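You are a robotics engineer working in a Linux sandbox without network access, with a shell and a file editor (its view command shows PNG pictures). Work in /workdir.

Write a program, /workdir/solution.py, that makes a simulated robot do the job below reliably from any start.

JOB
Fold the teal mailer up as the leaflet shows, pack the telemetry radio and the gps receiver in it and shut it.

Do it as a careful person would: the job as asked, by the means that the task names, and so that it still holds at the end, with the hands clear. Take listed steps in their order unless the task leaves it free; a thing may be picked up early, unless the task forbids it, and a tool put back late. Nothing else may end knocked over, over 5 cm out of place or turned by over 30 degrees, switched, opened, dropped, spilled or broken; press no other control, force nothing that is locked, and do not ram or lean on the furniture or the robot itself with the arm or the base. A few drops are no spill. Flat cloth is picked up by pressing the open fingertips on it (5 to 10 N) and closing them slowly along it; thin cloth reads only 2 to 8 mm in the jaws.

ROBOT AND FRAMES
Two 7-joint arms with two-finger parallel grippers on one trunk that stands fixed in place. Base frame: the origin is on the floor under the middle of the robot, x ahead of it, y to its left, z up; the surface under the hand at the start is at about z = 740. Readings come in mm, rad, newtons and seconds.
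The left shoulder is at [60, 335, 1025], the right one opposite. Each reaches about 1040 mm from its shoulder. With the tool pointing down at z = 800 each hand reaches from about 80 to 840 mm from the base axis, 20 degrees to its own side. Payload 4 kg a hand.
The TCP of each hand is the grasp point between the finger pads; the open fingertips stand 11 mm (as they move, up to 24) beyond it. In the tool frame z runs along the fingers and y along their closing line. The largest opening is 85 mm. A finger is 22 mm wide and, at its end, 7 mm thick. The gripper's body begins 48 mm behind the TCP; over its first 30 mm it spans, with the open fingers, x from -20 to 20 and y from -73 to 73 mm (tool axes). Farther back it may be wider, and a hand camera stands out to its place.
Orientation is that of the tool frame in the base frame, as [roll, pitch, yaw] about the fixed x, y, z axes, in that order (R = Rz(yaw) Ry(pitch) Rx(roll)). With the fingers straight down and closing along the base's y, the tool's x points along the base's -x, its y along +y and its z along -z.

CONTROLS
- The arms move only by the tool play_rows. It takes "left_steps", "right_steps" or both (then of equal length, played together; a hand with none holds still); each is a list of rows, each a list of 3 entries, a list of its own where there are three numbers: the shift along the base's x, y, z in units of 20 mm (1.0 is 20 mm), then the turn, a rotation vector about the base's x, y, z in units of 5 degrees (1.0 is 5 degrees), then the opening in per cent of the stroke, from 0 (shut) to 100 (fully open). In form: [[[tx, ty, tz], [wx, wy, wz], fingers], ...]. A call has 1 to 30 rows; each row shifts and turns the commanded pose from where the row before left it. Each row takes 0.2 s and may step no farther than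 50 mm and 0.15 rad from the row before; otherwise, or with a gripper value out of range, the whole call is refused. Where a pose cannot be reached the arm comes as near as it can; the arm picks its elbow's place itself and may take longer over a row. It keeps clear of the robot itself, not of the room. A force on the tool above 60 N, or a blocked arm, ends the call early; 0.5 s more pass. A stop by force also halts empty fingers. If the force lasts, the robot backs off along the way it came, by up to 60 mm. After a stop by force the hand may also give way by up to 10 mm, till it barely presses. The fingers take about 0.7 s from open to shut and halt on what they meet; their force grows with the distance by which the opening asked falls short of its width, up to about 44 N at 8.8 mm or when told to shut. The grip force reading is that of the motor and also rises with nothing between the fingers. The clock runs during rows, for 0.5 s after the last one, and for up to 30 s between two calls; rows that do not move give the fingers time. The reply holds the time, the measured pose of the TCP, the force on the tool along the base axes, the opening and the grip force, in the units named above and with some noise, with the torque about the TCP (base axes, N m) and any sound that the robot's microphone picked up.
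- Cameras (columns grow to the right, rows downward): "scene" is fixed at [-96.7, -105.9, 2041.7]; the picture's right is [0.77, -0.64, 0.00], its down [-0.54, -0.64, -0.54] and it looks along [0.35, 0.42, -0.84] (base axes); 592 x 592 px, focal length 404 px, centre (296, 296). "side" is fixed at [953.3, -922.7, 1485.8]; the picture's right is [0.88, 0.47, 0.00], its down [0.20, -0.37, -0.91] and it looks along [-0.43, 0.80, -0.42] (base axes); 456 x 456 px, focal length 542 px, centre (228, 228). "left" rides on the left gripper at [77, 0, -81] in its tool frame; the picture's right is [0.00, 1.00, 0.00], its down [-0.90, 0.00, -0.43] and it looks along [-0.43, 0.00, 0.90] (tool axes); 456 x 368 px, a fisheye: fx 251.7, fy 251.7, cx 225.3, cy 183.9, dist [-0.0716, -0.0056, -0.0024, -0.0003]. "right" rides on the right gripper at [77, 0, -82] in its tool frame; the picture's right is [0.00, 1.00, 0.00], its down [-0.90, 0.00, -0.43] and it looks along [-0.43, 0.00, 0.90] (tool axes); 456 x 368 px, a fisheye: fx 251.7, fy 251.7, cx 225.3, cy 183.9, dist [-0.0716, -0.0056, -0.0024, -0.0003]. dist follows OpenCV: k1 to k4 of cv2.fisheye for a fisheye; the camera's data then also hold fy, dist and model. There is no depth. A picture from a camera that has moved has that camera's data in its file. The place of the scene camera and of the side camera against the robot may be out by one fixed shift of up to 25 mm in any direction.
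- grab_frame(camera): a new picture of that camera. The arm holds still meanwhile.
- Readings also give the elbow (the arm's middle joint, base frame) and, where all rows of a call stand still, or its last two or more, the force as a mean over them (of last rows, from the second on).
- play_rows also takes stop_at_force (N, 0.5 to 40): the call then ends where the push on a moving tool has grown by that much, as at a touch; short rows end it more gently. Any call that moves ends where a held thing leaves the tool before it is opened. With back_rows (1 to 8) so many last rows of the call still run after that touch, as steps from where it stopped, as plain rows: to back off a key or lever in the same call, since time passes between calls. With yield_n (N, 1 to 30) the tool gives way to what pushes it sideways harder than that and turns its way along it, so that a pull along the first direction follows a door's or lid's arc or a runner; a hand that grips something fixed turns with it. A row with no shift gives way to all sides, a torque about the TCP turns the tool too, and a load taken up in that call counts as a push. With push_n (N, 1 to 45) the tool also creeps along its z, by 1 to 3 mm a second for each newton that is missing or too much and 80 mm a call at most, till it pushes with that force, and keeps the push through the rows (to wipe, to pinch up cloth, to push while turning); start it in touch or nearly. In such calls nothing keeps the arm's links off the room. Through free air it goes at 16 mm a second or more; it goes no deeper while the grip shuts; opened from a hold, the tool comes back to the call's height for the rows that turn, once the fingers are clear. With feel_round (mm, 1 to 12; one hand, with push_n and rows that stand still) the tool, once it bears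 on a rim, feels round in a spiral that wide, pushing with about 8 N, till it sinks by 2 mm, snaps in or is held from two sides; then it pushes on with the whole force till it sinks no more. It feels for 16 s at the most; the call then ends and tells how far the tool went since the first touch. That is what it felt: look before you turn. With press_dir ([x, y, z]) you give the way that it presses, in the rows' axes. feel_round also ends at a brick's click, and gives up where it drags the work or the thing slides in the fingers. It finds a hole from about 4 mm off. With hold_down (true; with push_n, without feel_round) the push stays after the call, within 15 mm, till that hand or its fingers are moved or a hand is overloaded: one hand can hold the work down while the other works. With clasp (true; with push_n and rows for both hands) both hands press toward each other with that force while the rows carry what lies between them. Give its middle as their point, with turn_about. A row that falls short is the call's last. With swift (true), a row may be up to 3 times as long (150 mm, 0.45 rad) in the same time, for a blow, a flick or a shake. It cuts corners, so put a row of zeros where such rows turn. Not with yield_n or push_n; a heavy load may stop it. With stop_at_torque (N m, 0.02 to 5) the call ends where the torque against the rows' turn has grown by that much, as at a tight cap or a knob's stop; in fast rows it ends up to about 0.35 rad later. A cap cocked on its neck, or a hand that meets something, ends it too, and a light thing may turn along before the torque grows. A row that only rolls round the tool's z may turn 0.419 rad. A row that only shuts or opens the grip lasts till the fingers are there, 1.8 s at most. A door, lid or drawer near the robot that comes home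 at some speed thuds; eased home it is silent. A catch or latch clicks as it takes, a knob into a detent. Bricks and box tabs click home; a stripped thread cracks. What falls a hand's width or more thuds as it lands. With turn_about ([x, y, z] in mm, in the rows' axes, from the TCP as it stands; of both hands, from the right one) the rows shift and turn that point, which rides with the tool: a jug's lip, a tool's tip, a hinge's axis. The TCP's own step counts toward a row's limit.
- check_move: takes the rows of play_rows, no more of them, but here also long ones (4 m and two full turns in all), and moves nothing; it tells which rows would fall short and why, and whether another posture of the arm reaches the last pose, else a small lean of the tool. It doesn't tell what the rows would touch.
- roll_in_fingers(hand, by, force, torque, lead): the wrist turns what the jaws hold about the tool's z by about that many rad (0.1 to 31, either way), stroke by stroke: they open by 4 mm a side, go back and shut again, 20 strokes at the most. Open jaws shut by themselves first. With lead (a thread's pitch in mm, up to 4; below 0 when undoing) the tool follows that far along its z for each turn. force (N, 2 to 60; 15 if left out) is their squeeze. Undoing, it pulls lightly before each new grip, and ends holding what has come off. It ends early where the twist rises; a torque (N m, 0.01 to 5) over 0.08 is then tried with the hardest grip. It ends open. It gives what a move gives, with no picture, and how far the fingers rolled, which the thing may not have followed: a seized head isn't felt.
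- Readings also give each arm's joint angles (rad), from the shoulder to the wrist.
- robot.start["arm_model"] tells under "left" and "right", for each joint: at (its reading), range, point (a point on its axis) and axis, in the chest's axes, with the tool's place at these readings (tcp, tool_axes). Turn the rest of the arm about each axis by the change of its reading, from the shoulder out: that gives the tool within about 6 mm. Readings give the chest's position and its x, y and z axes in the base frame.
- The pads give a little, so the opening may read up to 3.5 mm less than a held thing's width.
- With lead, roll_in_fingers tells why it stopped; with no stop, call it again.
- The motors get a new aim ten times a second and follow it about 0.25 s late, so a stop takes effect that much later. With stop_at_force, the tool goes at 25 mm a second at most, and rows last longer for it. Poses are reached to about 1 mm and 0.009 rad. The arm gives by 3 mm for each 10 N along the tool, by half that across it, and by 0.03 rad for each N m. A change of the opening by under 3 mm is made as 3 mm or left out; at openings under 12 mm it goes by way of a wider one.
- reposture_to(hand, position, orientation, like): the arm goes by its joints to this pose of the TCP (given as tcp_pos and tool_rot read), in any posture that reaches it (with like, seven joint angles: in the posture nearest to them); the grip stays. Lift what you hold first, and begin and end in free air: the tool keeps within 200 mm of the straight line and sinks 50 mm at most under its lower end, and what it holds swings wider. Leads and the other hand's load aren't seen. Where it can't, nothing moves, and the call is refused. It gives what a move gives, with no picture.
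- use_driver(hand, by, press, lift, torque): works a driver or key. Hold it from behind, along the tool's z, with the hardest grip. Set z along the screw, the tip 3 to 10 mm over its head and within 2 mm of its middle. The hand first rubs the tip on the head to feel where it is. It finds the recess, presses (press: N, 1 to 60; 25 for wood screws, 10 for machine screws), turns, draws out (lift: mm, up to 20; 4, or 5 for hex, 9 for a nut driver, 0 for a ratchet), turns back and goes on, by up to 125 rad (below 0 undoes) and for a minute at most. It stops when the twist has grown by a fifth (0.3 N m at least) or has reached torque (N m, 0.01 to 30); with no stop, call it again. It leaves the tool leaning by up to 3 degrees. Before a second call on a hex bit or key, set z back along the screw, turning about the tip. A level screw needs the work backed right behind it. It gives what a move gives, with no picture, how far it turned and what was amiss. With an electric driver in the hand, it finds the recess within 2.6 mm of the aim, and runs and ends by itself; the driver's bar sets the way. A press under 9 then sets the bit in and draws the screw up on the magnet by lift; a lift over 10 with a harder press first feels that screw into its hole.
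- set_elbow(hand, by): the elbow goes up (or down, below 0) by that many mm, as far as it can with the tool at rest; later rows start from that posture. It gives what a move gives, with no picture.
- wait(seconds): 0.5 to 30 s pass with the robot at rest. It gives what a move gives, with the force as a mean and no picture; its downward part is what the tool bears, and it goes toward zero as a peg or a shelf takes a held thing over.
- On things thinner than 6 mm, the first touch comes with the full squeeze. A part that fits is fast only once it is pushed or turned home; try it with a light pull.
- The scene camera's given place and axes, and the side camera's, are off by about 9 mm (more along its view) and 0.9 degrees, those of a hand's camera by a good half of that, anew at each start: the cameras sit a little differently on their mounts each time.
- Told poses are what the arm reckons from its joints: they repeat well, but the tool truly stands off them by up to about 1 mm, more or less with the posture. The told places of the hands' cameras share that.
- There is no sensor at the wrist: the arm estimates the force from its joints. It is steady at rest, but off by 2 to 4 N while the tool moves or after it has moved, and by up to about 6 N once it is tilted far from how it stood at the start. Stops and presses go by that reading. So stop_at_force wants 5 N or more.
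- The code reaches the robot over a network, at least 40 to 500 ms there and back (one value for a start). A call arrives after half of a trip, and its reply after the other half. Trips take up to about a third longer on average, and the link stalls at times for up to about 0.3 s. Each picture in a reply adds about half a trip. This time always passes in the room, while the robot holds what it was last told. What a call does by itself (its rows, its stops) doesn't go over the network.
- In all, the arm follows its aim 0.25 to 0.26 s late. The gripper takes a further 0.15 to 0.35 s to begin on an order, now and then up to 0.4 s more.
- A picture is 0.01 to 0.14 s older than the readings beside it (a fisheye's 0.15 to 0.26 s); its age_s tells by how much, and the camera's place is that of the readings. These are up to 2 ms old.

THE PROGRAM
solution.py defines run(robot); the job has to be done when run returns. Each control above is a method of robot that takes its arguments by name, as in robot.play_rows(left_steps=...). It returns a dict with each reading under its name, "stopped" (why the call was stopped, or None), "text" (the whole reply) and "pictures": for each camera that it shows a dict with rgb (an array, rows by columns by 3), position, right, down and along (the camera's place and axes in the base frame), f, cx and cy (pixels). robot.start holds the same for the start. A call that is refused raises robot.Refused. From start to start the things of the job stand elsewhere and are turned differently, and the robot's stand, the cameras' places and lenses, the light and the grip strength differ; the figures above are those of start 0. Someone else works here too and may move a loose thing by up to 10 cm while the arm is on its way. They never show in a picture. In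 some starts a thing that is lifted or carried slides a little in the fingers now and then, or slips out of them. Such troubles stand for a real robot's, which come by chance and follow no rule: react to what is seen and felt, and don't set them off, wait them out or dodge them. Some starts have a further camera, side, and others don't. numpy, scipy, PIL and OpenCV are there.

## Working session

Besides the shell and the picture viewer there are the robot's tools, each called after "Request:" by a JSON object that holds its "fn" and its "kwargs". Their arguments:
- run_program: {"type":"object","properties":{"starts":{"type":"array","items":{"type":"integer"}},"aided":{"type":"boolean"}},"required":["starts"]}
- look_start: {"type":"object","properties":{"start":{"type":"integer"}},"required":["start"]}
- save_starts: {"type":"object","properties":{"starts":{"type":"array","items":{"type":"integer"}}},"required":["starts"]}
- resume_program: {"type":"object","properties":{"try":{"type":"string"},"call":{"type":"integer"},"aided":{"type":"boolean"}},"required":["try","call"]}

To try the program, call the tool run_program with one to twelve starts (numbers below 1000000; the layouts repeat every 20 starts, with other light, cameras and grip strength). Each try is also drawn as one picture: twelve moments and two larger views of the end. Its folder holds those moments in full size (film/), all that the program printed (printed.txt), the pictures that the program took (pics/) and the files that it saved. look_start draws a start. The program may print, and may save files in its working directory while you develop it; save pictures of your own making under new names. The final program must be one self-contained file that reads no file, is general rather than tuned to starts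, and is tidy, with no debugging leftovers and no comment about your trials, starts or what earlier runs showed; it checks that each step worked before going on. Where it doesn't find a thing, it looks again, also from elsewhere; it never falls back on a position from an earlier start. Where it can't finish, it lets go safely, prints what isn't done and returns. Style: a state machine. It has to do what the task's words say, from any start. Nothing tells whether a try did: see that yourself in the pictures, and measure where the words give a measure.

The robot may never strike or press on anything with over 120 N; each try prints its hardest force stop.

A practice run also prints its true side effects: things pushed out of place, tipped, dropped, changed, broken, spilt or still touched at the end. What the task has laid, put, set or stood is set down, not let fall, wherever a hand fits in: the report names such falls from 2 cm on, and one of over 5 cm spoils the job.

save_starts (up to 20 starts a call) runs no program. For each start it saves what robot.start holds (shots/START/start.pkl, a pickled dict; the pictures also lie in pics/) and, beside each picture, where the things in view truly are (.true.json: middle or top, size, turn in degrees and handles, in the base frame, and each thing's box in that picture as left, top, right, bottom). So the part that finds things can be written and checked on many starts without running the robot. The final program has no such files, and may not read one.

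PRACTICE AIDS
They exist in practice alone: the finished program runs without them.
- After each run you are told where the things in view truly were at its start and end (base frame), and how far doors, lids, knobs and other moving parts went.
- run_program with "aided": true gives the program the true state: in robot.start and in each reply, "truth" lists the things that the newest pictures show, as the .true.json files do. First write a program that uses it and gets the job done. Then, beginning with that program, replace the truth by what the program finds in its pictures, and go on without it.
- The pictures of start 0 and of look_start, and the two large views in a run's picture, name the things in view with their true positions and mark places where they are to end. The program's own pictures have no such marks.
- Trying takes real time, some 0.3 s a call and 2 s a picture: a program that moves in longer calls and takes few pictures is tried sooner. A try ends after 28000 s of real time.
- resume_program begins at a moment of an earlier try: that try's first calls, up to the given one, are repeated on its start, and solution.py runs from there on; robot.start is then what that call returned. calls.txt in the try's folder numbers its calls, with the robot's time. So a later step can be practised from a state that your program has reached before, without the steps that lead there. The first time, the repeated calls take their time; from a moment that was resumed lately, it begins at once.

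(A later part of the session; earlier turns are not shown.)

Request:
{"fn": "resume_program", "kwargs": {"try": "runs/015_start5", "call": 95, "aided": true}}

```text
start 5: the program ran to its end; ended at 226 s after 17 calls; force stops 0; side effects: spares mailer is still touched; picture: runs/016_start5/film.png
truly, at the start (base frame, mm): teal mailer middle [502.0, 51.0, 741.0], turned -88.0 degrees; telemetry radio middle [673.0, 293.0, 748.0], turned 66.0 degrees; teal mailer inside top [506.0, 51.0, 743.0], turned -88.0 degrees; gps receiver middle [495.0, -283.0, 748.0], turned -111.0 degrees; teal mailer left inner wall middle [495.0, 234.0, 741.0], turned to 0.0 degrees (shut 90.0, open 0.0); teal mailer left wall top middle [496.0, 202.0, 741.0], turned to 0.0 degrees (shut 90.0, open 0.0); teal mailer left outer wall middle [498.0, 169.0, 741.0], turned to -0.0 degrees (shut 90.0, open 0.0); teal mailer left back ear middle [580.0, 163.0, 741.0], turned to 0.0 degrees (shut 90.0, open 0.0); teal mailer left front ear middle [416.0, 156.0, 741.0], turned to -0.0 degrees (shut 90.0, open 0.0); teal mailer left lid wing middle [664.0, 156.0, 741.0], turned to 0.0 degrees (shut 90.0, open 0.0); teal mailer right inner wall middle [509.0, -132.0, 741.0], turned to 0.0 degrees (shut 90.0, open 0.0); teal mailer back wall middle [586.0, 54.0, 741.0], turned to -0.0 degrees (shut 90.0, open 0.0); teal mailer front wall middle [419.0, 48.0, 741.0], turned to 0.0 degrees (shut 90.0, open 0.0); teal mailer right wall top middle [508.0, -100.0, 741.0], turned to 0.0 degrees (shut 90.0, open 0.0); teal mailer right outer wall middle [507.0, -67.0, 741.0], turned to -0.0 degrees (shut 90.0, open 0.0); teal mailer lid middle [668.0, 57.0, 741.0], turned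 to -0.0 degrees (shut 90.0, open 0.0)
truly, at the end (base frame, mm): teal mailer middle [502.0, 21.0, 741.0], turned -91.0 degrees; telemetry radio middle [673.0, 293.0, 748.0], turned 66.0 degrees; teal mailer inside top [506.0, 21.0, 743.0], turned -91.0 degrees; gps receiver middle [495.0, -283.0, 748.0], turned -111.0 degrees; teal mailer left inner wall middle [504.0, 130.0, 816.0], turned to 65.7 degrees (shut 90.0, open 0.0); teal mailer right outer wall middle [500.0, -97.0, 742.0], turned to 0.0 degrees (shut 90.0, open 0.0); teal mailer right back ear middle [567.0, -88.0, 767.0], turned to -6.4 degrees (shut 90.0, open 0.0); teal mailer left wall top middle [504.0, 148.0, 791.0], turned to 13.8 degrees (shut 90.0, open 0.0); teal mailer right front ear middle [437.0, -86.0, 768.0], turned to -0.8 degrees (shut 90.0, open 0.0); teal mailer right wall top middle [500.0, -129.0, 742.0], turned to 0.1 degrees (shut 90.0, open 0.0); teal mailer back wall middle [567.0, 20.0, 769.0], turned to 67.9 degrees (shut 90.0, open 0.0); teal mailer left front ear middle [463.0, 108.0, 776.0], turned to 87.6 degrees (shut 90.0, open 0.0); teal mailer left back ear middle [546.0, 107.0, 776.0], turned to 86.9 degrees (shut 90.0, open 0.0); teal mailer left outer wall middle [504.0, 128.0, 765.0], turned to 51.4 degrees (shut 90.0, open 0.0); teal mailer left lid wing middle [599.0, 118.0, 845.0], turned to 0.1 degrees (shut 90.0, open 0.0); teal mailer front wall middle [439.0, 22.0, 769.0], turned to 71.3 degrees (shut 90.0, open 0.0)
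truly, parts that move: teal mailer left inner wall turns from 90 (shut) to 0 (open) degrees: 0 at the start, 0 to 121.8 on the way, 65.7 at the end; teal mailer left wall top turns from 90 (shut) to 0 (open) degrees: 0 at the start, 0 to 31.3 on the way, 13.8 at the end; teal mailer left outer wall turns from 90 (shut) to 0 (open) degrees: -0 at the start, -0 to 96.3 on the way, 51.4 at the end; teal mailer left back ear turns from 90 (shut) to 0 (open) degrees: 0 at the start, -20.4 to 161 on the way, 86.9 at the end; teal mailer left front ear turns from 90 (shut) to 0 (open) degrees: -0 at the start, -12.6 to 168 on the way, 87.6 at the end; teal mailer left lid wing turns from 90 (shut) to 0 (open) degrees: 0 at the start, 0 to 0.1 on the way, 0.1 at the end; teal mailer right inner wall turns from 90 (shut) to 0 (open) degrees: 0 at the start, 0 to 48 on the way, 19.5 at the end; teal mailer back wall turns from 90 (shut) to 0 (open) degrees: -0 at the start, -0 to 145.3 on the way, 67.9 at the end
```

```bash
cd /workdir && ./ll 1 200; cp $(ls -d runs/* | tail -1)/sheet.png v/a.png
```

```text
#3 sw l p(-168,0,72) e(-1,0,0) F(-1,0,-2) w0 B=68 F=71 LBE=92 LFE=98 LI=41 LO=24 LT=12 RBE=-6 RI=20 |d1,0,0 y-0 t0 
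#4 up l p(-132,0,81) e(-1,0,0) F(-1,-1,1) w73 LI=34 LO=70 LT=8 |d1,0,0 y-0 t0 
#5 in l p(-73,0,60) e(-1,0,0) F(-1,0,0) w68 LBE=106 LFE=109 LO=96 LT=9 |d1,0,0 y-0 t0 
#7 down l p(-69,1,53) e(-1,1,1) F(-1,0,2) w55 LI=65 LT=14 |d1,0,0 y-0 t0 
#8 down l p(-70,0,41) e(0,0,1) F(1,0,1) w42 LBE=102 LFE=103 LI=107 LO=94 LT=11 |d1,0,0 y-0 t0 
#9 down l p(-73,0,37) e(3,0,6) F(3,-3,10) w30 LBE=90 LFE=90 LI=122 LO=90 LT=15 |d1,0,0 y-0 t0 
#10 down l p(-74,0,36) e(5,0,8) F(5,-3,13) w28 LI=118 LT=24 |d1,0,0 y-0 t0 
#11 down l p(-74,0,35) e(7,0,11) F(6,-4,20) w28 LI=115 LT=28 |d1,0,0 y-0 t0 
#13 squeeze l p(-75,0,36) e(9,0,13) F(9,-4,21) w28 LI=114 LT=31 |d1,0,0 y-0 t0 
#14 open l p(-76,1,34) e(9,1,12) F(9,-3,18) w32 LI=112 |d1,0,0 y-0 t0 
#15 free l p(-86,0,93) e(-1,0,1) F(0,-1,1) w30 LBE=87 LFE=88 LI=66 LO=51 LT=14 |d-3,0,0 y-0 t0 
#17 rest l p(-86,0,93) e(-1,0,1) F(0,-1,1) w30 B=68 F=71 LBE=87 LFE=88 LI=66 LO=51 LT=14 RBE=-6 |d-3,0,0 y-0 t0 
```

```bash
cd /workdir; ls; cat dev/xlib.py; cat solution.py
```

```text
camlib.py
dev
dryf
ll
pics
runs
shots
solution.py
start0
summ.py
v
"""experiment helpers (aided)"""
import numpy as np, pickle, os, cv2, time
from scipy.spatial.transform import Rotation as Rot
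np.set_printoptions(precision=1,suppress=True,linewidth=220)
def unit(v): v=np.asarray(v,float); return v/np.linalg.norm(v)
def frame(z,x):
    z=unit(z); x=np.asarray(x,float); x=unit(x-z*(x@z)); return np.column_stack([x,np.cross(z,x),z])
def ext(w): return -33+np.sqrt(57.49**2-(w/2-5.7)**2)
def rot(ax,deg): return Rot.from_rotvec(unit(ax)*np.radians(deg)).as_matrix()
SH={'teal mailer '+k:v for k,v in {'front wall':'F','back wall':'B','lid':'LID','tuck flap':'T','left lid wing':'LW','right lid wing':'RW','left front ear':'LFE','right front ear':'RFE','left back ear':'LBE','right back ear':'RBE','left outer wall':'LO','right outer wall':'RO','left wall top':'LT','right wall top':'RT','left inner wall':'LI','right inner wall':'RI'}.items()}
def ii(v): return '('+','.join('%d'%round(a) for a in v)+')'
class X:
    def __init__(s,robot):
        s.robot=robot; s.r=robot.start; s.n=0; s.T={}; s.cmd={}; s.g={}; s.pics=[]; s.f=open('log.txt','w')
        for h in ('left','right'): s.sync(h); s.g[h]=min(85,round(s.r[h+'_width']))
        s.truth(s.r)
    def sync(s,h): s.cmd[h]=s.meas(h)
    def meas(s,h): return np.array(s.r[h+'_tcp_pos']),Rot.from_euler('xyz',s.r[h+'_tool_rot']).as_matrix()
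    def truth(s,r):
        t=r.get('truth') or []
        if isinstance(t,dict): t=t.get('things',[])
        s.last={x['name']:x for x in t}; s.T.update(s.last)
    def setM(s,c=None,yaw=None):
        m=s.T['teal mailer']; c=m['centre'] if c is None else c; yaw=m['yaw'] if yaw is None else yaw
        import geo
        A={SH[k]:v['now'] for k,v in s.T.items() if k in SH}; P=[]; Q=[]; PO=geo.pose(A)
        for k,v in s.last.items():
            if k in SH and SH[k] in ('LO','RO','LT','RT','LI','RI','F','B'):
                par,p,_,_=geo.PAN[SH[k]]; R,t=PO[par]; P.append((R@np.array([*p,1.35])+t)[:2]); Q.append(v['pivot'][:2])
        if len(P)>=3:
            P=np.array(P); Q=np.array(Q); a=P-P.mean(0); b=Q-Q.mean(0); yaw=np.degrees(np.arctan2((a[:,0]*b[:,1]-a[:,1]*b[:,0]).sum(),(a*b).sum())); c=Q.mean(0)-rot([0,0,1],yaw)[:2,:2]@P.mean(0)
        s.o=np.array([c[0],c[1],740.]); s.M=rot([0,0,1],yaw)
    def W(s,p): return s.o+s.M@np.asarray(p,float)
    def tipM(s,h):
        p,R=s.meas(h); return (p+R[:,2]*ext(s.r[h+'_width'])-s.o)@s.M
    def ang(s):
        m=s.last.get('teal mailer')
        return ' '.join(f"{SH[k]}={v['now']:.0f}" for k,v in sorted(s.last.items()) if k in SH and s.changed(k,v['now']))+(" |d%.0f,%.0f,%.0f y%.0f t%d"%(*((m['centre']-s.o)@s.M-[0,0,1]),m['yaw']-np.degrees(np.arctan2(s.M[1,0],s.M[0,0])),m['tilt']) if m else '')
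    def changed(s,k,v):
        d=s.__dict__.setdefault('shown',{})
        if abs(d.get(k,0)-v)<1.2: return False
        d[k]=v; return True
    def full(s): s.shown={}
    def now(s,n): return [s.T[k]['now'] for k in SH if SH[k]==n and k in s.T][0]
    def call(s,name,**k):
        r=getattr(s.robot,name)(**k); s.n+=1; s.truth(r)
        if 'left_tcp_pos' in r: s.r=r
        return r
    def log(s,tag,h):
        r=s.r; extra=[l for l in r['text'].split('\n') if not l.startswith(('time_s','left_','right_','chest','left joints','right joints','head pan','stops so far'))]
        print(f"#{s.n} {tag} {h[0]} p{ii(s.tipM(h))} e{ii((s.meas(h)[0]-s.cmd[h][0])@s.M)} F{ii(np.array(r[h+'_contact_force'])@s.M)} w{r[h+'_width']:.0f} {s.ang()} {[e[:110] for e in extra] or ''}",file=s.f,flush=True)
    def rows(s,h,wps,step,turn):
        p0,R0=s.cmd[h]; g0=s.g[h]; out=[]
        for p,R,g in wps:
            d=p-p0; w=Rot.from_matrix(R@R0.T).as_rotvec()
            n=max(1,int(np.ceil(max(np.linalg.norm(d)/step,np.linalg.norm(w)/turn))))
            q=np.round(np.outer(np.arange(n+1)/n,d),1)
            out+=[[list(e/20),list(np.degrees(w)/n/5),float(np.clip(g/0.85,0,100))] for e in np.diff(q,axis=0)]; p0,R0,g0=p0+q[-1],R,g
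        s.cmd[h]=(p0,R0); s.g[h]=g0
        return out
    def go(s,h,wps,step=35,turn=0.13,tag=None,A=None,**k):
        """waypoints: (tip in mailer frame, R in mailer frame, opening mm)"""
        w=[(s.W(p)-(s.M@R)[:,2]*ext(g),s.M@R,g) for p,R,g in wps]
        rows=s.rows(h,w,step,turn)
        while rows:
            r=s.call('play_rows',**{h+'_steps':rows[:30]},**k); rows=rows[30:]
            if r['stopped'] or 'out of reach' in r['text']:
                if 'held thing left' in r['text']:
                    s.sync(h); s.g[h]=wps[-1][2]; return s.go(h,wps[-1:],step,turn,tag,**k)
                s.log('STOP '+str(tag),h); s.sync(h); break
        if k.get('push_n') or k.get('yield_n'): s.sync(h)
        if tag: s.log(tag,h)
        return r
    def here(s,h):
        p,R=s.cmd[h]; return (p+R[:,2]*ext(s.g[h])-s.o)@s.M,s.M.T@R,s.g[h]
    def up(s,h,dz=25,d=(0,0)):
        p,R,g=s.here(h); s.go(h,[(p+[*d,dz],R,g)]); s.sync(h)
    def hold(s,h,xy,R,w,N,z0=2.7,high=60):
        z=corner(R,w)+z0
        s.go(h,[([*xy,z+high],R,w),([*xy,z+2],R,w)])
        s.go(h,[([*xy,z+1],R,w)]*4,push_n=N,press_dir=[0,0,-1],hold_down=True,tag='hold'); s.setM()
    def snap(s,*cams):
        for c in cams:
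            r=s.call('grab_frame',camera=c); s.pics.append(r['pictures'][c]['rgb'] if c in('scene','side') else r['pictures'][c]['rgb'][::-1,::-1])
    def sheet(s,name='sheet.png',cols=4):
        ims=[cv2.resize(np.ascontiguousarray(p[:,:,::-1]),(456,368 if p.shape[0]==368 else 456))[-368:] for p in s.pics]
        while len(ims)%cols: ims.append(np.zeros_like(ims[0]))
        if ims: cv2.imwrite(name,np.vstack([np.hstack(ims[i:i+cols]) for i in range(0,len(ims),cols)]))
MX=np.diag([-1.,1,1]); MY=np.diag([1.,-1,1])
def O(az=0,tilt=0,cam=-90):
    """fingers down, camera toward azimuth cam; then the body leans by tilt toward azimuth az"""
    a,c=np.radians([az,cam]); return rot([-np.sin(a),np.cos(a),0],tilt)@frame([0,0,-1],[np.cos(c),np.sin(c),0])
def mirror(wps,s): return wps if s>0 else [(MX@np.array(p,float),MX@R@MY,g) for p,R,g in wps]
def corner(R,w=0):
    """height of the tip point over the lowest fingertip corner"""
    return 11*abs(R[2,0])+(w/2+7.2)*abs(R[2,1])
def startno(): return int(os.getcwd().split('start')[-1]) if 'start' in os.getcwd() else 5
sind=lambda a:np.sin(np.radians(a)); cosd=lambda a:np.cos(np.radians(a))
import sys; sys.path.insert(0,'/workdir/dev')
from st import *
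def run(robot):
    x=X(robot); x.snap('scene'); x.setM(); x.A={'B':84,'F':84,'LFE':90,'LBE':90}
    roll(x,-1)
    x.sheet()
```

```bash
cd /workdir; cat dev/st.py; cat dev/geo.py
```

```text
from xlib import *
H={1:'right',-1:'left'}
def park(x,s,p=(260,-60,170)): x.go(H[s],mirror([(p,O(),x.g[H[s]])],s))
def drag(x,to):
    x.hold('right',(0,-15),O(-90,10),85,9); d=(np.array([*to,740.])-x.o)@x.M; p,R,g=x.here('right')
    x.go('right',[(p+[d[0],d[1],0],R,g)],step=12,push_n=9,press_dir=[0,0,-1],tag='drag'); x.up('right'); x.x0=to; x.setM(); x.go('right',[([0,-20,150],O(-90,10),85)]); x.snap('right'); x.setM(); x.go('right',[([170,-40,150],O(),85)])
def pry(x,h,hinge,out,L,cam,w,I,top,name,k=1):
    hinge=np.array([*hinge,0.]); out=np.array([*out,0.]); D=O(cam=cam); Z=np.array([0,0,1.])
    def arc(a): return (hinge+out*(11+(L-I)*cosd(a))+Z*(-0.5+(L-I*.5)*sind(a)),D,w)
    p=hinge+out*(L+17)
    x.go(h,[(p+Z*90,D,w),(p+Z*15,D,w),(p-Z*.5,D,w)])
    x.go(h,[arc(0),arc(0)],step=8,tag='edge')
    l=np.linspace(0,top,8)[1:]
    x.go(h,[arc(a) for a in l],step=15,tag='lift',A=[{name:a} for a in l])
    x.go(h,[(arc(top)[0]+out*30+Z*5,D,w),(arc(top)[0]+out*30+Z*70,D,w)],tag='off',A={name:.5*(top-14)})
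def tuckpry(x):
    x.go('left',[([-200,150,170],O(),70),([-60,290,120],O(),70)])
    x.hold('right',(0,135),O(-90,25),85,32)
    pry(x,'left',(0,217.5),(0,1),52.5,-90,70,12,45,'T')
    x.up('right'); x.go('left',[([-230,200,170],O(),70)])
def sidepry(x,s):
    a,b=H[s],H[-s]; m=lambda R:mirror([([0,0,0],R,0)],s)[0][1]
    x.go(a,mirror([([240,0,150],O(cam=180),56)],s))
    x.go(b,mirror([([-20,0,130],O(180,46),0),([80,0,90],O(180,46),0)],s))
    x.hold(b,(s*100,0),m(O(180,46)),0,32,high=30)
    pry(x,a,(s*151,0),(s,0),60,180 if s>0 else 0,0,11,50,'RI' if s>0 else 'LI')
    x.up(b,70); x.go(b,mirror([([-160,-30,150],O(),0)],s)); x.go(a,mirror([([220,-30,150],O(),0)],s))
def backswing(x):
    x.go('right',[([200,-25,90],O(0,45,180),43)])
    x.hold('right',(141,-23),O(0,45,180),43,25)
    D=O(); X0=45; R=213.6; Z=np.array([0,0,1.])
    x.go('left',[([-100,290,120],D,0),([X0,290,80],D,0),([X0,287,1],D,0)])
    def edge(a,ov,I=6): return ([X0,54+(R-I)*cosd(a+4.3)+11,max(1,1.35+R*sind(a+4.3)-ov)],D,0)
    for l in ((0,3,6),(10,15,20),(28,36,44),(52,60,70,80)):
        x.go('left',[edge(a,16+a/10) for a in l],step=20,tag='sw',A=[{'B':a} for a in l])
    def face(a,r,R=D):
        n=np.array([0,sind(a),-cosd(a)]); h=11*abs(n@R[:,0])+7.2*abs(n@R[:,1])
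        return (np.array([X0,54+r*cosd(a),1.35+r*sind(a)])+n*(h+1.35),R,0)
    l=((90,190),(100,188),(110,185),(120,160),(126,110),(130,70),(135,46))
    x.go('left',[face(*a) for a in l],step=25,tag='over',A=[{'B':a[0]} for a in l])
    x.go('left',[face(150,46)],step=5,tag='press',A={'B':140}); x.call('wait',seconds=6); x.log('held','left')
    l=((130,60),(122,110),(115,160),(103,185),(90,190),(72,190))
    x.go('left',[face(*a) for a in l],step=25,tag='back',A=[{'B':max(a[0],84)} for a in l])
    x.go('left',[([X0,130,250],D,0),([-200,60,250],D,0),([-240,-60,170],D,0)],A={'B':84,'LID':3}); x.up('right',40); x.go('right',[([200,-40,150],O(),85)])
import geo
Z=np.array([0,0,1.])
def sup(R,n,w=0): return 11*abs(n@R[:,0])+(w/2+7.2)*abs(n@R[:,1])
def touch(A,name,xy,R,gap=0):
    Q,t=geo.pose(A)[name]; n=-Q[:,2]; return (Q@np.array([*xy,1.35])+t+n*(sup(R,n)+1.35+gap),R,0)
def floorhold(x,s,N=25):
    R=mirror([([0,0,0],O(0,28),0)],s)[0][1]; x.go(H[s],[([s*110,0,130],R,0)]); x.hold(H[s],(s*55,8),R,0,N)
def front(x):
    x.go('left',[([-60,-135,150],O(),70)])
    floorhold(x,1,32)
    pry(x,'left',(-14,-54),(0,-1),58.5,-90,70,14,42,'F')
    R=O(-90,12); X0=-35
    x.go('left',[([X0,-140,60],R,0),([X0,-128,corner(R)+1],R,0)])
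    def edge(a,ov,I=4): return ([X0,-54-(58.5-I)*cosd(a)-11+ov*sind(12),max(corner(R)+1,1.35+58.5*sind(a)-ov)],R,0)
    l=(14,25,40,55,70)
    x.go('left',[edge(a,14) for a in l],step=10,tag='sw',A=[{'F':a} for a in l])
    l=(85,100,115,130)
    x.go('left',[touch({'F':a},'F',(X0,-100),R) for a in l],step=12,tag='over',A=[{'F':a} for a in l])
    x.go('left',[touch({'F':150},'F',(X0,-100),R)],step=5,tag='press',A={'F':140}); x.call('wait',seconds=6); x.log('held','left')
    l=(130,110,90,70)
    x.go('left',[touch({'F':a},'F',(X0,-100),R) for a in l]+[([X0-60,-110,120],O(),0)],step=15,tag='back',A=[{'F':max(a,84)} for a in l+(0,)])
    x.up('right',70)
def ears(x,s):
    h=H[s]; S='R' if s>0 else 'L'; A={'F':x.now('F'),'B':x.now('B')}
    def be(e,gap=0): return touch({**A,'RBE':e},'RBE',(117,54+18),O(10-e/3,max(38,48-e/8)),gap)
    p,R,_=be(0,10)
    x.go(h,mirror([(p+[120,-40,110],R,0),(p+[60,10,50],R,0),(p,R,0)],s))
    for l in ((0,20,40,60),(80,100,120),(140,155,168)): x.go(h,mirror([be(e) for e in l],s),step=10,tag='be',A=[{S+'BE':e} for e in l])
    x.call('wait',seconds=4); l=(150,125,100,75,60)
    x.go(h,mirror([be(e) for e in l]+[(be(60)[0]+[60,-20,70],O(0,20),0)],s),step=15,tag='beoff',A=[{S+'BE':max(e,90)} for e in l+(0,)])
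    def fe(e,gap=0): return touch({**A,'RFE':e},'RFE',(117,-54-22),O(0,8),gap)
    p,R,_=fe(0,10)
    x.go(h,mirror([(p+[20,-10,80],R,0),(p,R,0)],s))
    for l in ((0,20,40,60),(80,100,120),(140,155,168)): x.go(h,mirror([fe(e) for e in l],s),step=10,tag='fe',A=[{S+'FE':e} for e in l])
    x.call('wait',seconds=4); l=(150,125,100,75,60)
    x.go(h,mirror([fe(e) for e in l]+[(fe(60)[0]+[30,-10,80],O(),0)],s),step=15,tag='feoff',A=[{S+'FE':max(e,90)} for e in l+(0,)])
def roll(x,s,phi0=20):
    h=H[s]; S='R' if s>0 else 'L'
    def ch(o,f,S='R'): t=min(f/5,12)+max(0,f-140)*1.95; return {S+'O':o,S+'T':t,S+'I':f-t}
    def edge(o,ov=14,I=5,t=25):
        R=O(0,t); Q,tt=geo.pose(ch(o,phi0))['RI']; p=Q@np.array([211-I,0,0])+tt+R[:,2]*ov+np.array([cosd(t),0,-sind(t)])*8
        p[2]=max(p[2],corner(R)+1); return (p,R,0)
    p,R,_=edge(0,I=-12)
    x.go(h,mirror([(p+[10,0,120],R,0),(p+[5,0,20],R,0),(p,R,0)],s))
    l=(0,5,10,20,30,40); x.go(h,mirror([edge(o) for o in l],s),step=10,tag='sw',A=[ch(o,phi0,S) for o in l])
    def inner(o,f,t,r=43):
        Q,tt=geo.pose(ch(o,f))['RI']; n=-Q[:,2]; return Q@np.array([154.2+r,0,1.35])+tt+n*(1.35+3.6*abs(n@[cosd(t),0,-sind(t)]))
    def one(o,f,t,w,r=43): return (inner(o,f,t,r)+np.array([cosd(t),0,-sind(t)])*(w/2+3.6),O(0,t),w)
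    def two(f,zo,r=43):
        t=30
        for _ in range(4):
            pi=inner(90,f,t,r); po=np.array([89.7+3.6*cosd(t),0,zo]); d=po-pi; t=np.degrees(np.arctan2(-d[2],d[0]))
        return ((pi+po)/2,O(0,t),np.linalg.norm(d)-7.2)
    l=((52,30,28,0,38),(62,36,28,20,36),(68,40,28,45,36),(72,42,28,72,36))
    x.go(h,mirror([one(*a) for a in l],s),step=6,tag='up',A=[ch(*a[:2],S) for a in l])
    l=((76,45,42,72,38),(82,50,54,72,40))
    x.go(h,mirror([one(*a) for a in l]+[two(60,28)],s),step=6,tag='in',A=[ch(*a[:2],S) for a in l]+[ch(90,60,S)]); x.snap(H[-s])
    for l in (((75,31),(90,33)),((105,33),(120,31)),((135,29),(148,27,41)),((160,25,40),),((170,23,39),)):
        x.go(h,mirror([two(*a) for a in l],s),step=4,tag='down',A=[ch(90,a[0],S) for a in l])
    x.snap(H[-s])
    p=np.array([85.,0,22])
    x.go(h,mirror([(p,O(),0)]*4,s),tag='squeeze',A=ch(90,180,S))
    x.go(h,mirror([(p,O(),30)]*4,s),tag='open'); x.go(h,mirror([(p+[0,0,70],O(),30)],s),tag='free'); x.snap('side',H[-s]); x.full(); x.log('rest',h)
"""offline geometry: panels, hands, arms (mailer frame, z=0 table)"""
import numpy as np, cv2, pickle
from scipy.spatial.transform import Rotation as Rot
from xlib import unit,frame,ext,rot
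ZH=1.35
def mir(P): return [(-x,y) for x,y in P][::-1]
PAN={'FL':(None,None,None,[(-88.3,-54),(88.3,-54),(88.3,54),(-88.3,54)]),
 'F':('FL',(0,-54),(-1,0,0),[(-85,-112.5),(85,-112.5),(85,-54),(-85,-54)]),
 'B':('FL',(0,54),(1,0,0),[(-85,54),(85,54),(85,113),(-85,113)]),
 'LID':('B',(0,113),(1,0,0),[(-77,113),(77,113),(77,217.5),(-77,217.5)]),
 'T':('LID',(0,217.5),(1,0,0),[(-72,217.5),(72,217.5),(72,250),(66,264),(52,270),(-52,270),(-66,264),(-72,250)])}
for n,s in (('R',1),('L',-1)):
    m=(lambda P:P) if s>0 else mir; ax=(0,-s,0)
    PAN[n+'FE']=('F',(85*s,0),ax,m([(85,-111),(110,-111),(133,-96),(133,-57),(85,-57)]))
    PAN[n+'BE']=('B',(85*s,0),ax,m([(85,57),(133,57),(133,96),(110,111),(85,111)]))
    PAN[n+'O']=('FL',(88.3*s,0),ax,m([(88.3,-55),(147.3,-55),(147.3,55),(88.3,55)]))
    PAN[n+'T']=(n+'O',(147.3*s,0),ax,m([(147.3,-52),(154.2,-52),(154.2,52),(147.3,52)]))
    PAN[n+'I']=(n+'T',(154.2*s,0),ax,m([(154.2,-50),(211,-47),(211,47),(154.2,50)]))
    PAN[n+'W']=('LID',(77*s,0),ax,m([(77,117),(100,125),(118,141),(127,160),(127,196),(105,207),(77,211)]))
def pose(A):
    out={'FL':(np.eye(3),np.zeros(3))}
    for n,(par,p,ax,_) in PAN.items():
        if par is None: continue
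        R0,t0=out[par]; R=rot(ax,A.get(n,0)); p=np.array([*p,ZH]); out[n]=(R0@R,t0+R0@(p-R@p))
    return out
def fill(P,d=4):
    P=np.array(P,float); pts=[]
    for a,b in zip(P,np.roll(P,-1,0)): k=int(np.linalg.norm(b-a)/2)+1; pts+=list(a+(b-a)*np.arange(k)[:,None]/k)
    c=P.astype(np.float32)
    pts+=[(x,y) for x in np.arange(P[:,0].min(),P[:,0].max(),d) for y in np.arange(P[:,1].min(),P[:,1].max(),d) if cv2.pointPolygonTest(c,(float(x),float(y)),False)>0]
    pts=np.array(pts); return np.column_stack([pts,np.full(len(pts),ZH)])
PTS={n:fill(v[3]) for n,v in PAN.items()}
def panel_pts(A): return {n:PTS[n]@R.T+t for n,(R,t) in pose(A).items()}
def pt(A,n,xy,dz=0): R,t=pose(A)[n]; return R@np.array([*xy,ZH+dz])+t
def link(a,b,hx,r):
    a=np.array([0,*a],float); b=np.array([0,*b],float); return ('b',(a+b)/2,frame(b-a,[1,0,0]),np.array([hx,r,np.linalg.norm(b-a)/2+r*0.7]))
def hand(w):
    t=ext(w); h=w/2; I=np.eye(3); S={}
    for s,n in ((1,'+'),(-1,'-')):
        S['pad'+n]=('b',np.array([0,s*(h+3.6),t-18.7]),I,np.array([11,3.6,18.7]))
        S['back'+n]=link((s*(h+6),t-12),(s*(h+9),t-40),8,3.5)
        S['kn'+n]=link((s*(h+8),t-43),(s*(h+25),t-53),14,6)
        S['in'+n]=link((s*(h+8),t-44),(s*12.7,-76),19.5,5.5)
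        S['out'+n]=link((s*(h+25),t-53),(s*(56+w/85*10),-66-w/85*14),14,6.5)
    S['palm']=('b',np.array([0,0,-63.]),I,np.array([20,22,15.]))
    S['drv']=('b',np.array([0,0,-80.]),I,np.array([12,60,8.]))
    S['body']=('c',np.array([0,0,-110.]),I,np.array([42,32.]))
    S['wrist']=('c',np.array([0,0,-240.]),I,np.array([47,98.]))
    S['cam']=('b',np.array([81,0,-90.]),rot([0,1,0],-25),np.array([21,22,13.]))
    S['brk']=('b',np.array([55,0,-118.]),I,np.array([22,12,12.]))
    S['bump']=('b',np.array([58,0,-178.]),I,np.array([24,46,24.]))
    return S
def sdf(sh,P):
    k,c,R,h=sh; q=(P-c)@R
    d=np.abs(q)-h if k=='b' else np.column_stack([np.hypot(q[:,0],q[:,1])-h[0],np.abs(q[:,2])-h[1]])
    return np.linalg.norm(np.maximum(d,0),axis=1)+np.minimum(d.max(1),0)
def surf(sh,d=9):
    k,c,R,h=sh
    if k=='b':
        g=[np.linspace(-a,a,int(2*a/d)+2) for a in h]; P=np.array(np.meshgrid(*g)).reshape(3,-1).T; P=P[(np.abs(np.abs(P)-h)<1e-6).any(1)]
    else:
        a,z=np.meshgrid(np.linspace(0,6.283,24),np.linspace(-h[1],h[1],int(h[1]/d)+2)); P=np.column_stack([h[0]*np.cos(a.ravel()),h[0]*np.sin(a.ravel()),z.ravel()])
    return P@R.T+c
def place(tip,R,w):
    p=np.asarray(tip,float)-R[:,2]*ext(w); return {n:(k,p+R@c,R@Q,h) for n,(k,c,Q,h) in hand(w).items()}
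def dist(H,P,skip=()):
    return min((float(sdf(s,P).min()),n) for n,s in H.items() if n not in skip)
def hh(H1,H2):
    return min((*dist(H1,surf(s)),n) for n,s in H2.items())
def low(H,skip=('pad+','pad-')): return min((float(surf(s)[:,2].min()),n) for n,s in H.items() if n not in skip)
def report(H,A,other=None,lim=10):
    out=[]
    for n,P in panel_pts(A).items():
        d,part=dist(H,P); d-=ZH
        if d<lim: out.append(f'{n}:{part}{d:.1f}')
    z,n=low(H)
    if z<lim: out.append(f'table:{n}{z:.1f}')
    if other is not None: d,a,b=hh(H,other); out.append(f'HAND {a}/{b} {d:.0f}')
    return ' '.join(out)
def draw(A,Hs,az=-60,el=25,size=360,span=520,c=(0,30,80)):
    a,e=np.radians([az,el]); v=np.array([np.cos(a)*np.cos(e),np.sin(a)*np.cos(e),np.sin(e)]); r=unit(np.cross([0,0,1],v)); u=np.cross(v,r)
    img=np.full((size,size,3),255,np.uint8); zb=np.full((size,size),-1e9); s=size/span
    def poly(P,col):
        P=np.asarray(P)-c; q=np.column_stack([size/2+P@r*s,size/2-P@u*s]); n=np.cross(P[1]-P[0],P[2]-P[0]); n/=np.linalg.norm(n)+1e-9
        m=np.zeros((size,size),np.uint8); qi=np.round(q).astype(np.int32); cv2.fillPoly(m,[qi],1); cv2.polylines(m,[qi],True,2)
        y,x=np.nonzero(m)
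        if abs(n@v)<0.03: z=np.full(len(x),(P@v).mean())
        else: z=np.clip((n@P[0]-(x-size/2)/s*(n@r)-(size/2-y)/s*(n@u))/(n@v),(P@v).min(),(P@v).max())
        z=z+(m[y,x]==2)*0.7; k=z>zb[y,x]; zb[y[k],x[k]]=z[k]; img[y[k],x[k]]=np.where((m[y[k],x[k]]==2)[:,None],np.array(col)*0.35,np.array(col)*(0.6+0.4*abs(n@v)))
    for n,(R,t) in pose(A).items(): poly([R@np.array([*p,ZH])+t for p in PAN[n][3]],(190,190,60))
    for H,col in zip(Hs,((120,120,240),(240,160,140))):
        for k,cc,R,h in H.values():
            if k=='b':
                for i in range(3):
                    j,l=(i+1)%3,(i+2)%3
                    for sg in (-1,1): poly([cc+R[:,i]*h[i]*sg+R[:,j]*h[j]*p+R[:,l]*h[l]*q for p,q in((1,1),(1,-1),(-1,-1),(-1,1))],col)
            else:
                ring=[R@np.array([np.cos(t),np.sin(t),0])*h[0] for t in np.linspace(0,6.283,11)]; z=R[:,2]*h[1]
                for p,q in zip(ring,ring[1:]): poly([cc+p+z,cc+q+z,cc+q-z,cc+p-z],col)
                for sg in(-1,1): poly([cc+p+sg*z for p in ring[:-1]],col)
    return img
class Arm:
    def __init__(s,start,h):
        m=start['arm_model'][h]; s.q0=np.array(m['at']); s.rng=np.array(m['range']); s.P=np.array(m['point'])+start['chest position']; s.A=np.array(m['axis']); s.A/=np.linalg.norm(s.A,axis=1)[:,None]
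        s.tcp=np.array(m['tcp'])+start['chest position']; s.R=Rot.from_matrix(np.array(m['tool_axes']).T).as_matrix()
    def fk(s,q):
        R=np.eye(3); t=np.zeros(3); P=[]; A=[]; Rs=Rot.from_rotvec(s.A*(q-s.q0)[:,None]).as_matrix()
        for p,a,Q in zip(s.P,s.A,Rs): P.append(R@p+t); A.append(R@a); t=t+R@(p-Q@p); R=R@Q
        return R@s.tcp+t,R@s.R,np.array(P),np.array(A)
    def ik(s,p,R,q,it=60):
        q=q.copy(); mid=s.rng.mean(1); half=(s.rng[:,1]-s.rng[:,0])/2
        for i in range(it):
            c,C,P,A=s.fk(q); e=np.r_[(p-c)/300,Rot.from_matrix(R@C.T).as_rotvec()]
            if np.abs(e).max()<3e-4 and i>2: break
            J=np.vstack([np.cross(A,c-P).T/300,A.T]); Ji=J.T@np.linalg.inv(J@J.T+1e-3*np.eye(6)); u=(q-mid)/half
            dq=Ji@e+(np.eye(7)-Ji@J)@(-0.3*np.sign(u)*np.maximum(np.abs(u)-0.8,0))
            q=np.clip(q+dq*min(1,0.3/(np.abs(dq).max()+1e-9)),s.rng[:,0],s.rng[:,1])
        return q,np.abs(e).max()
```

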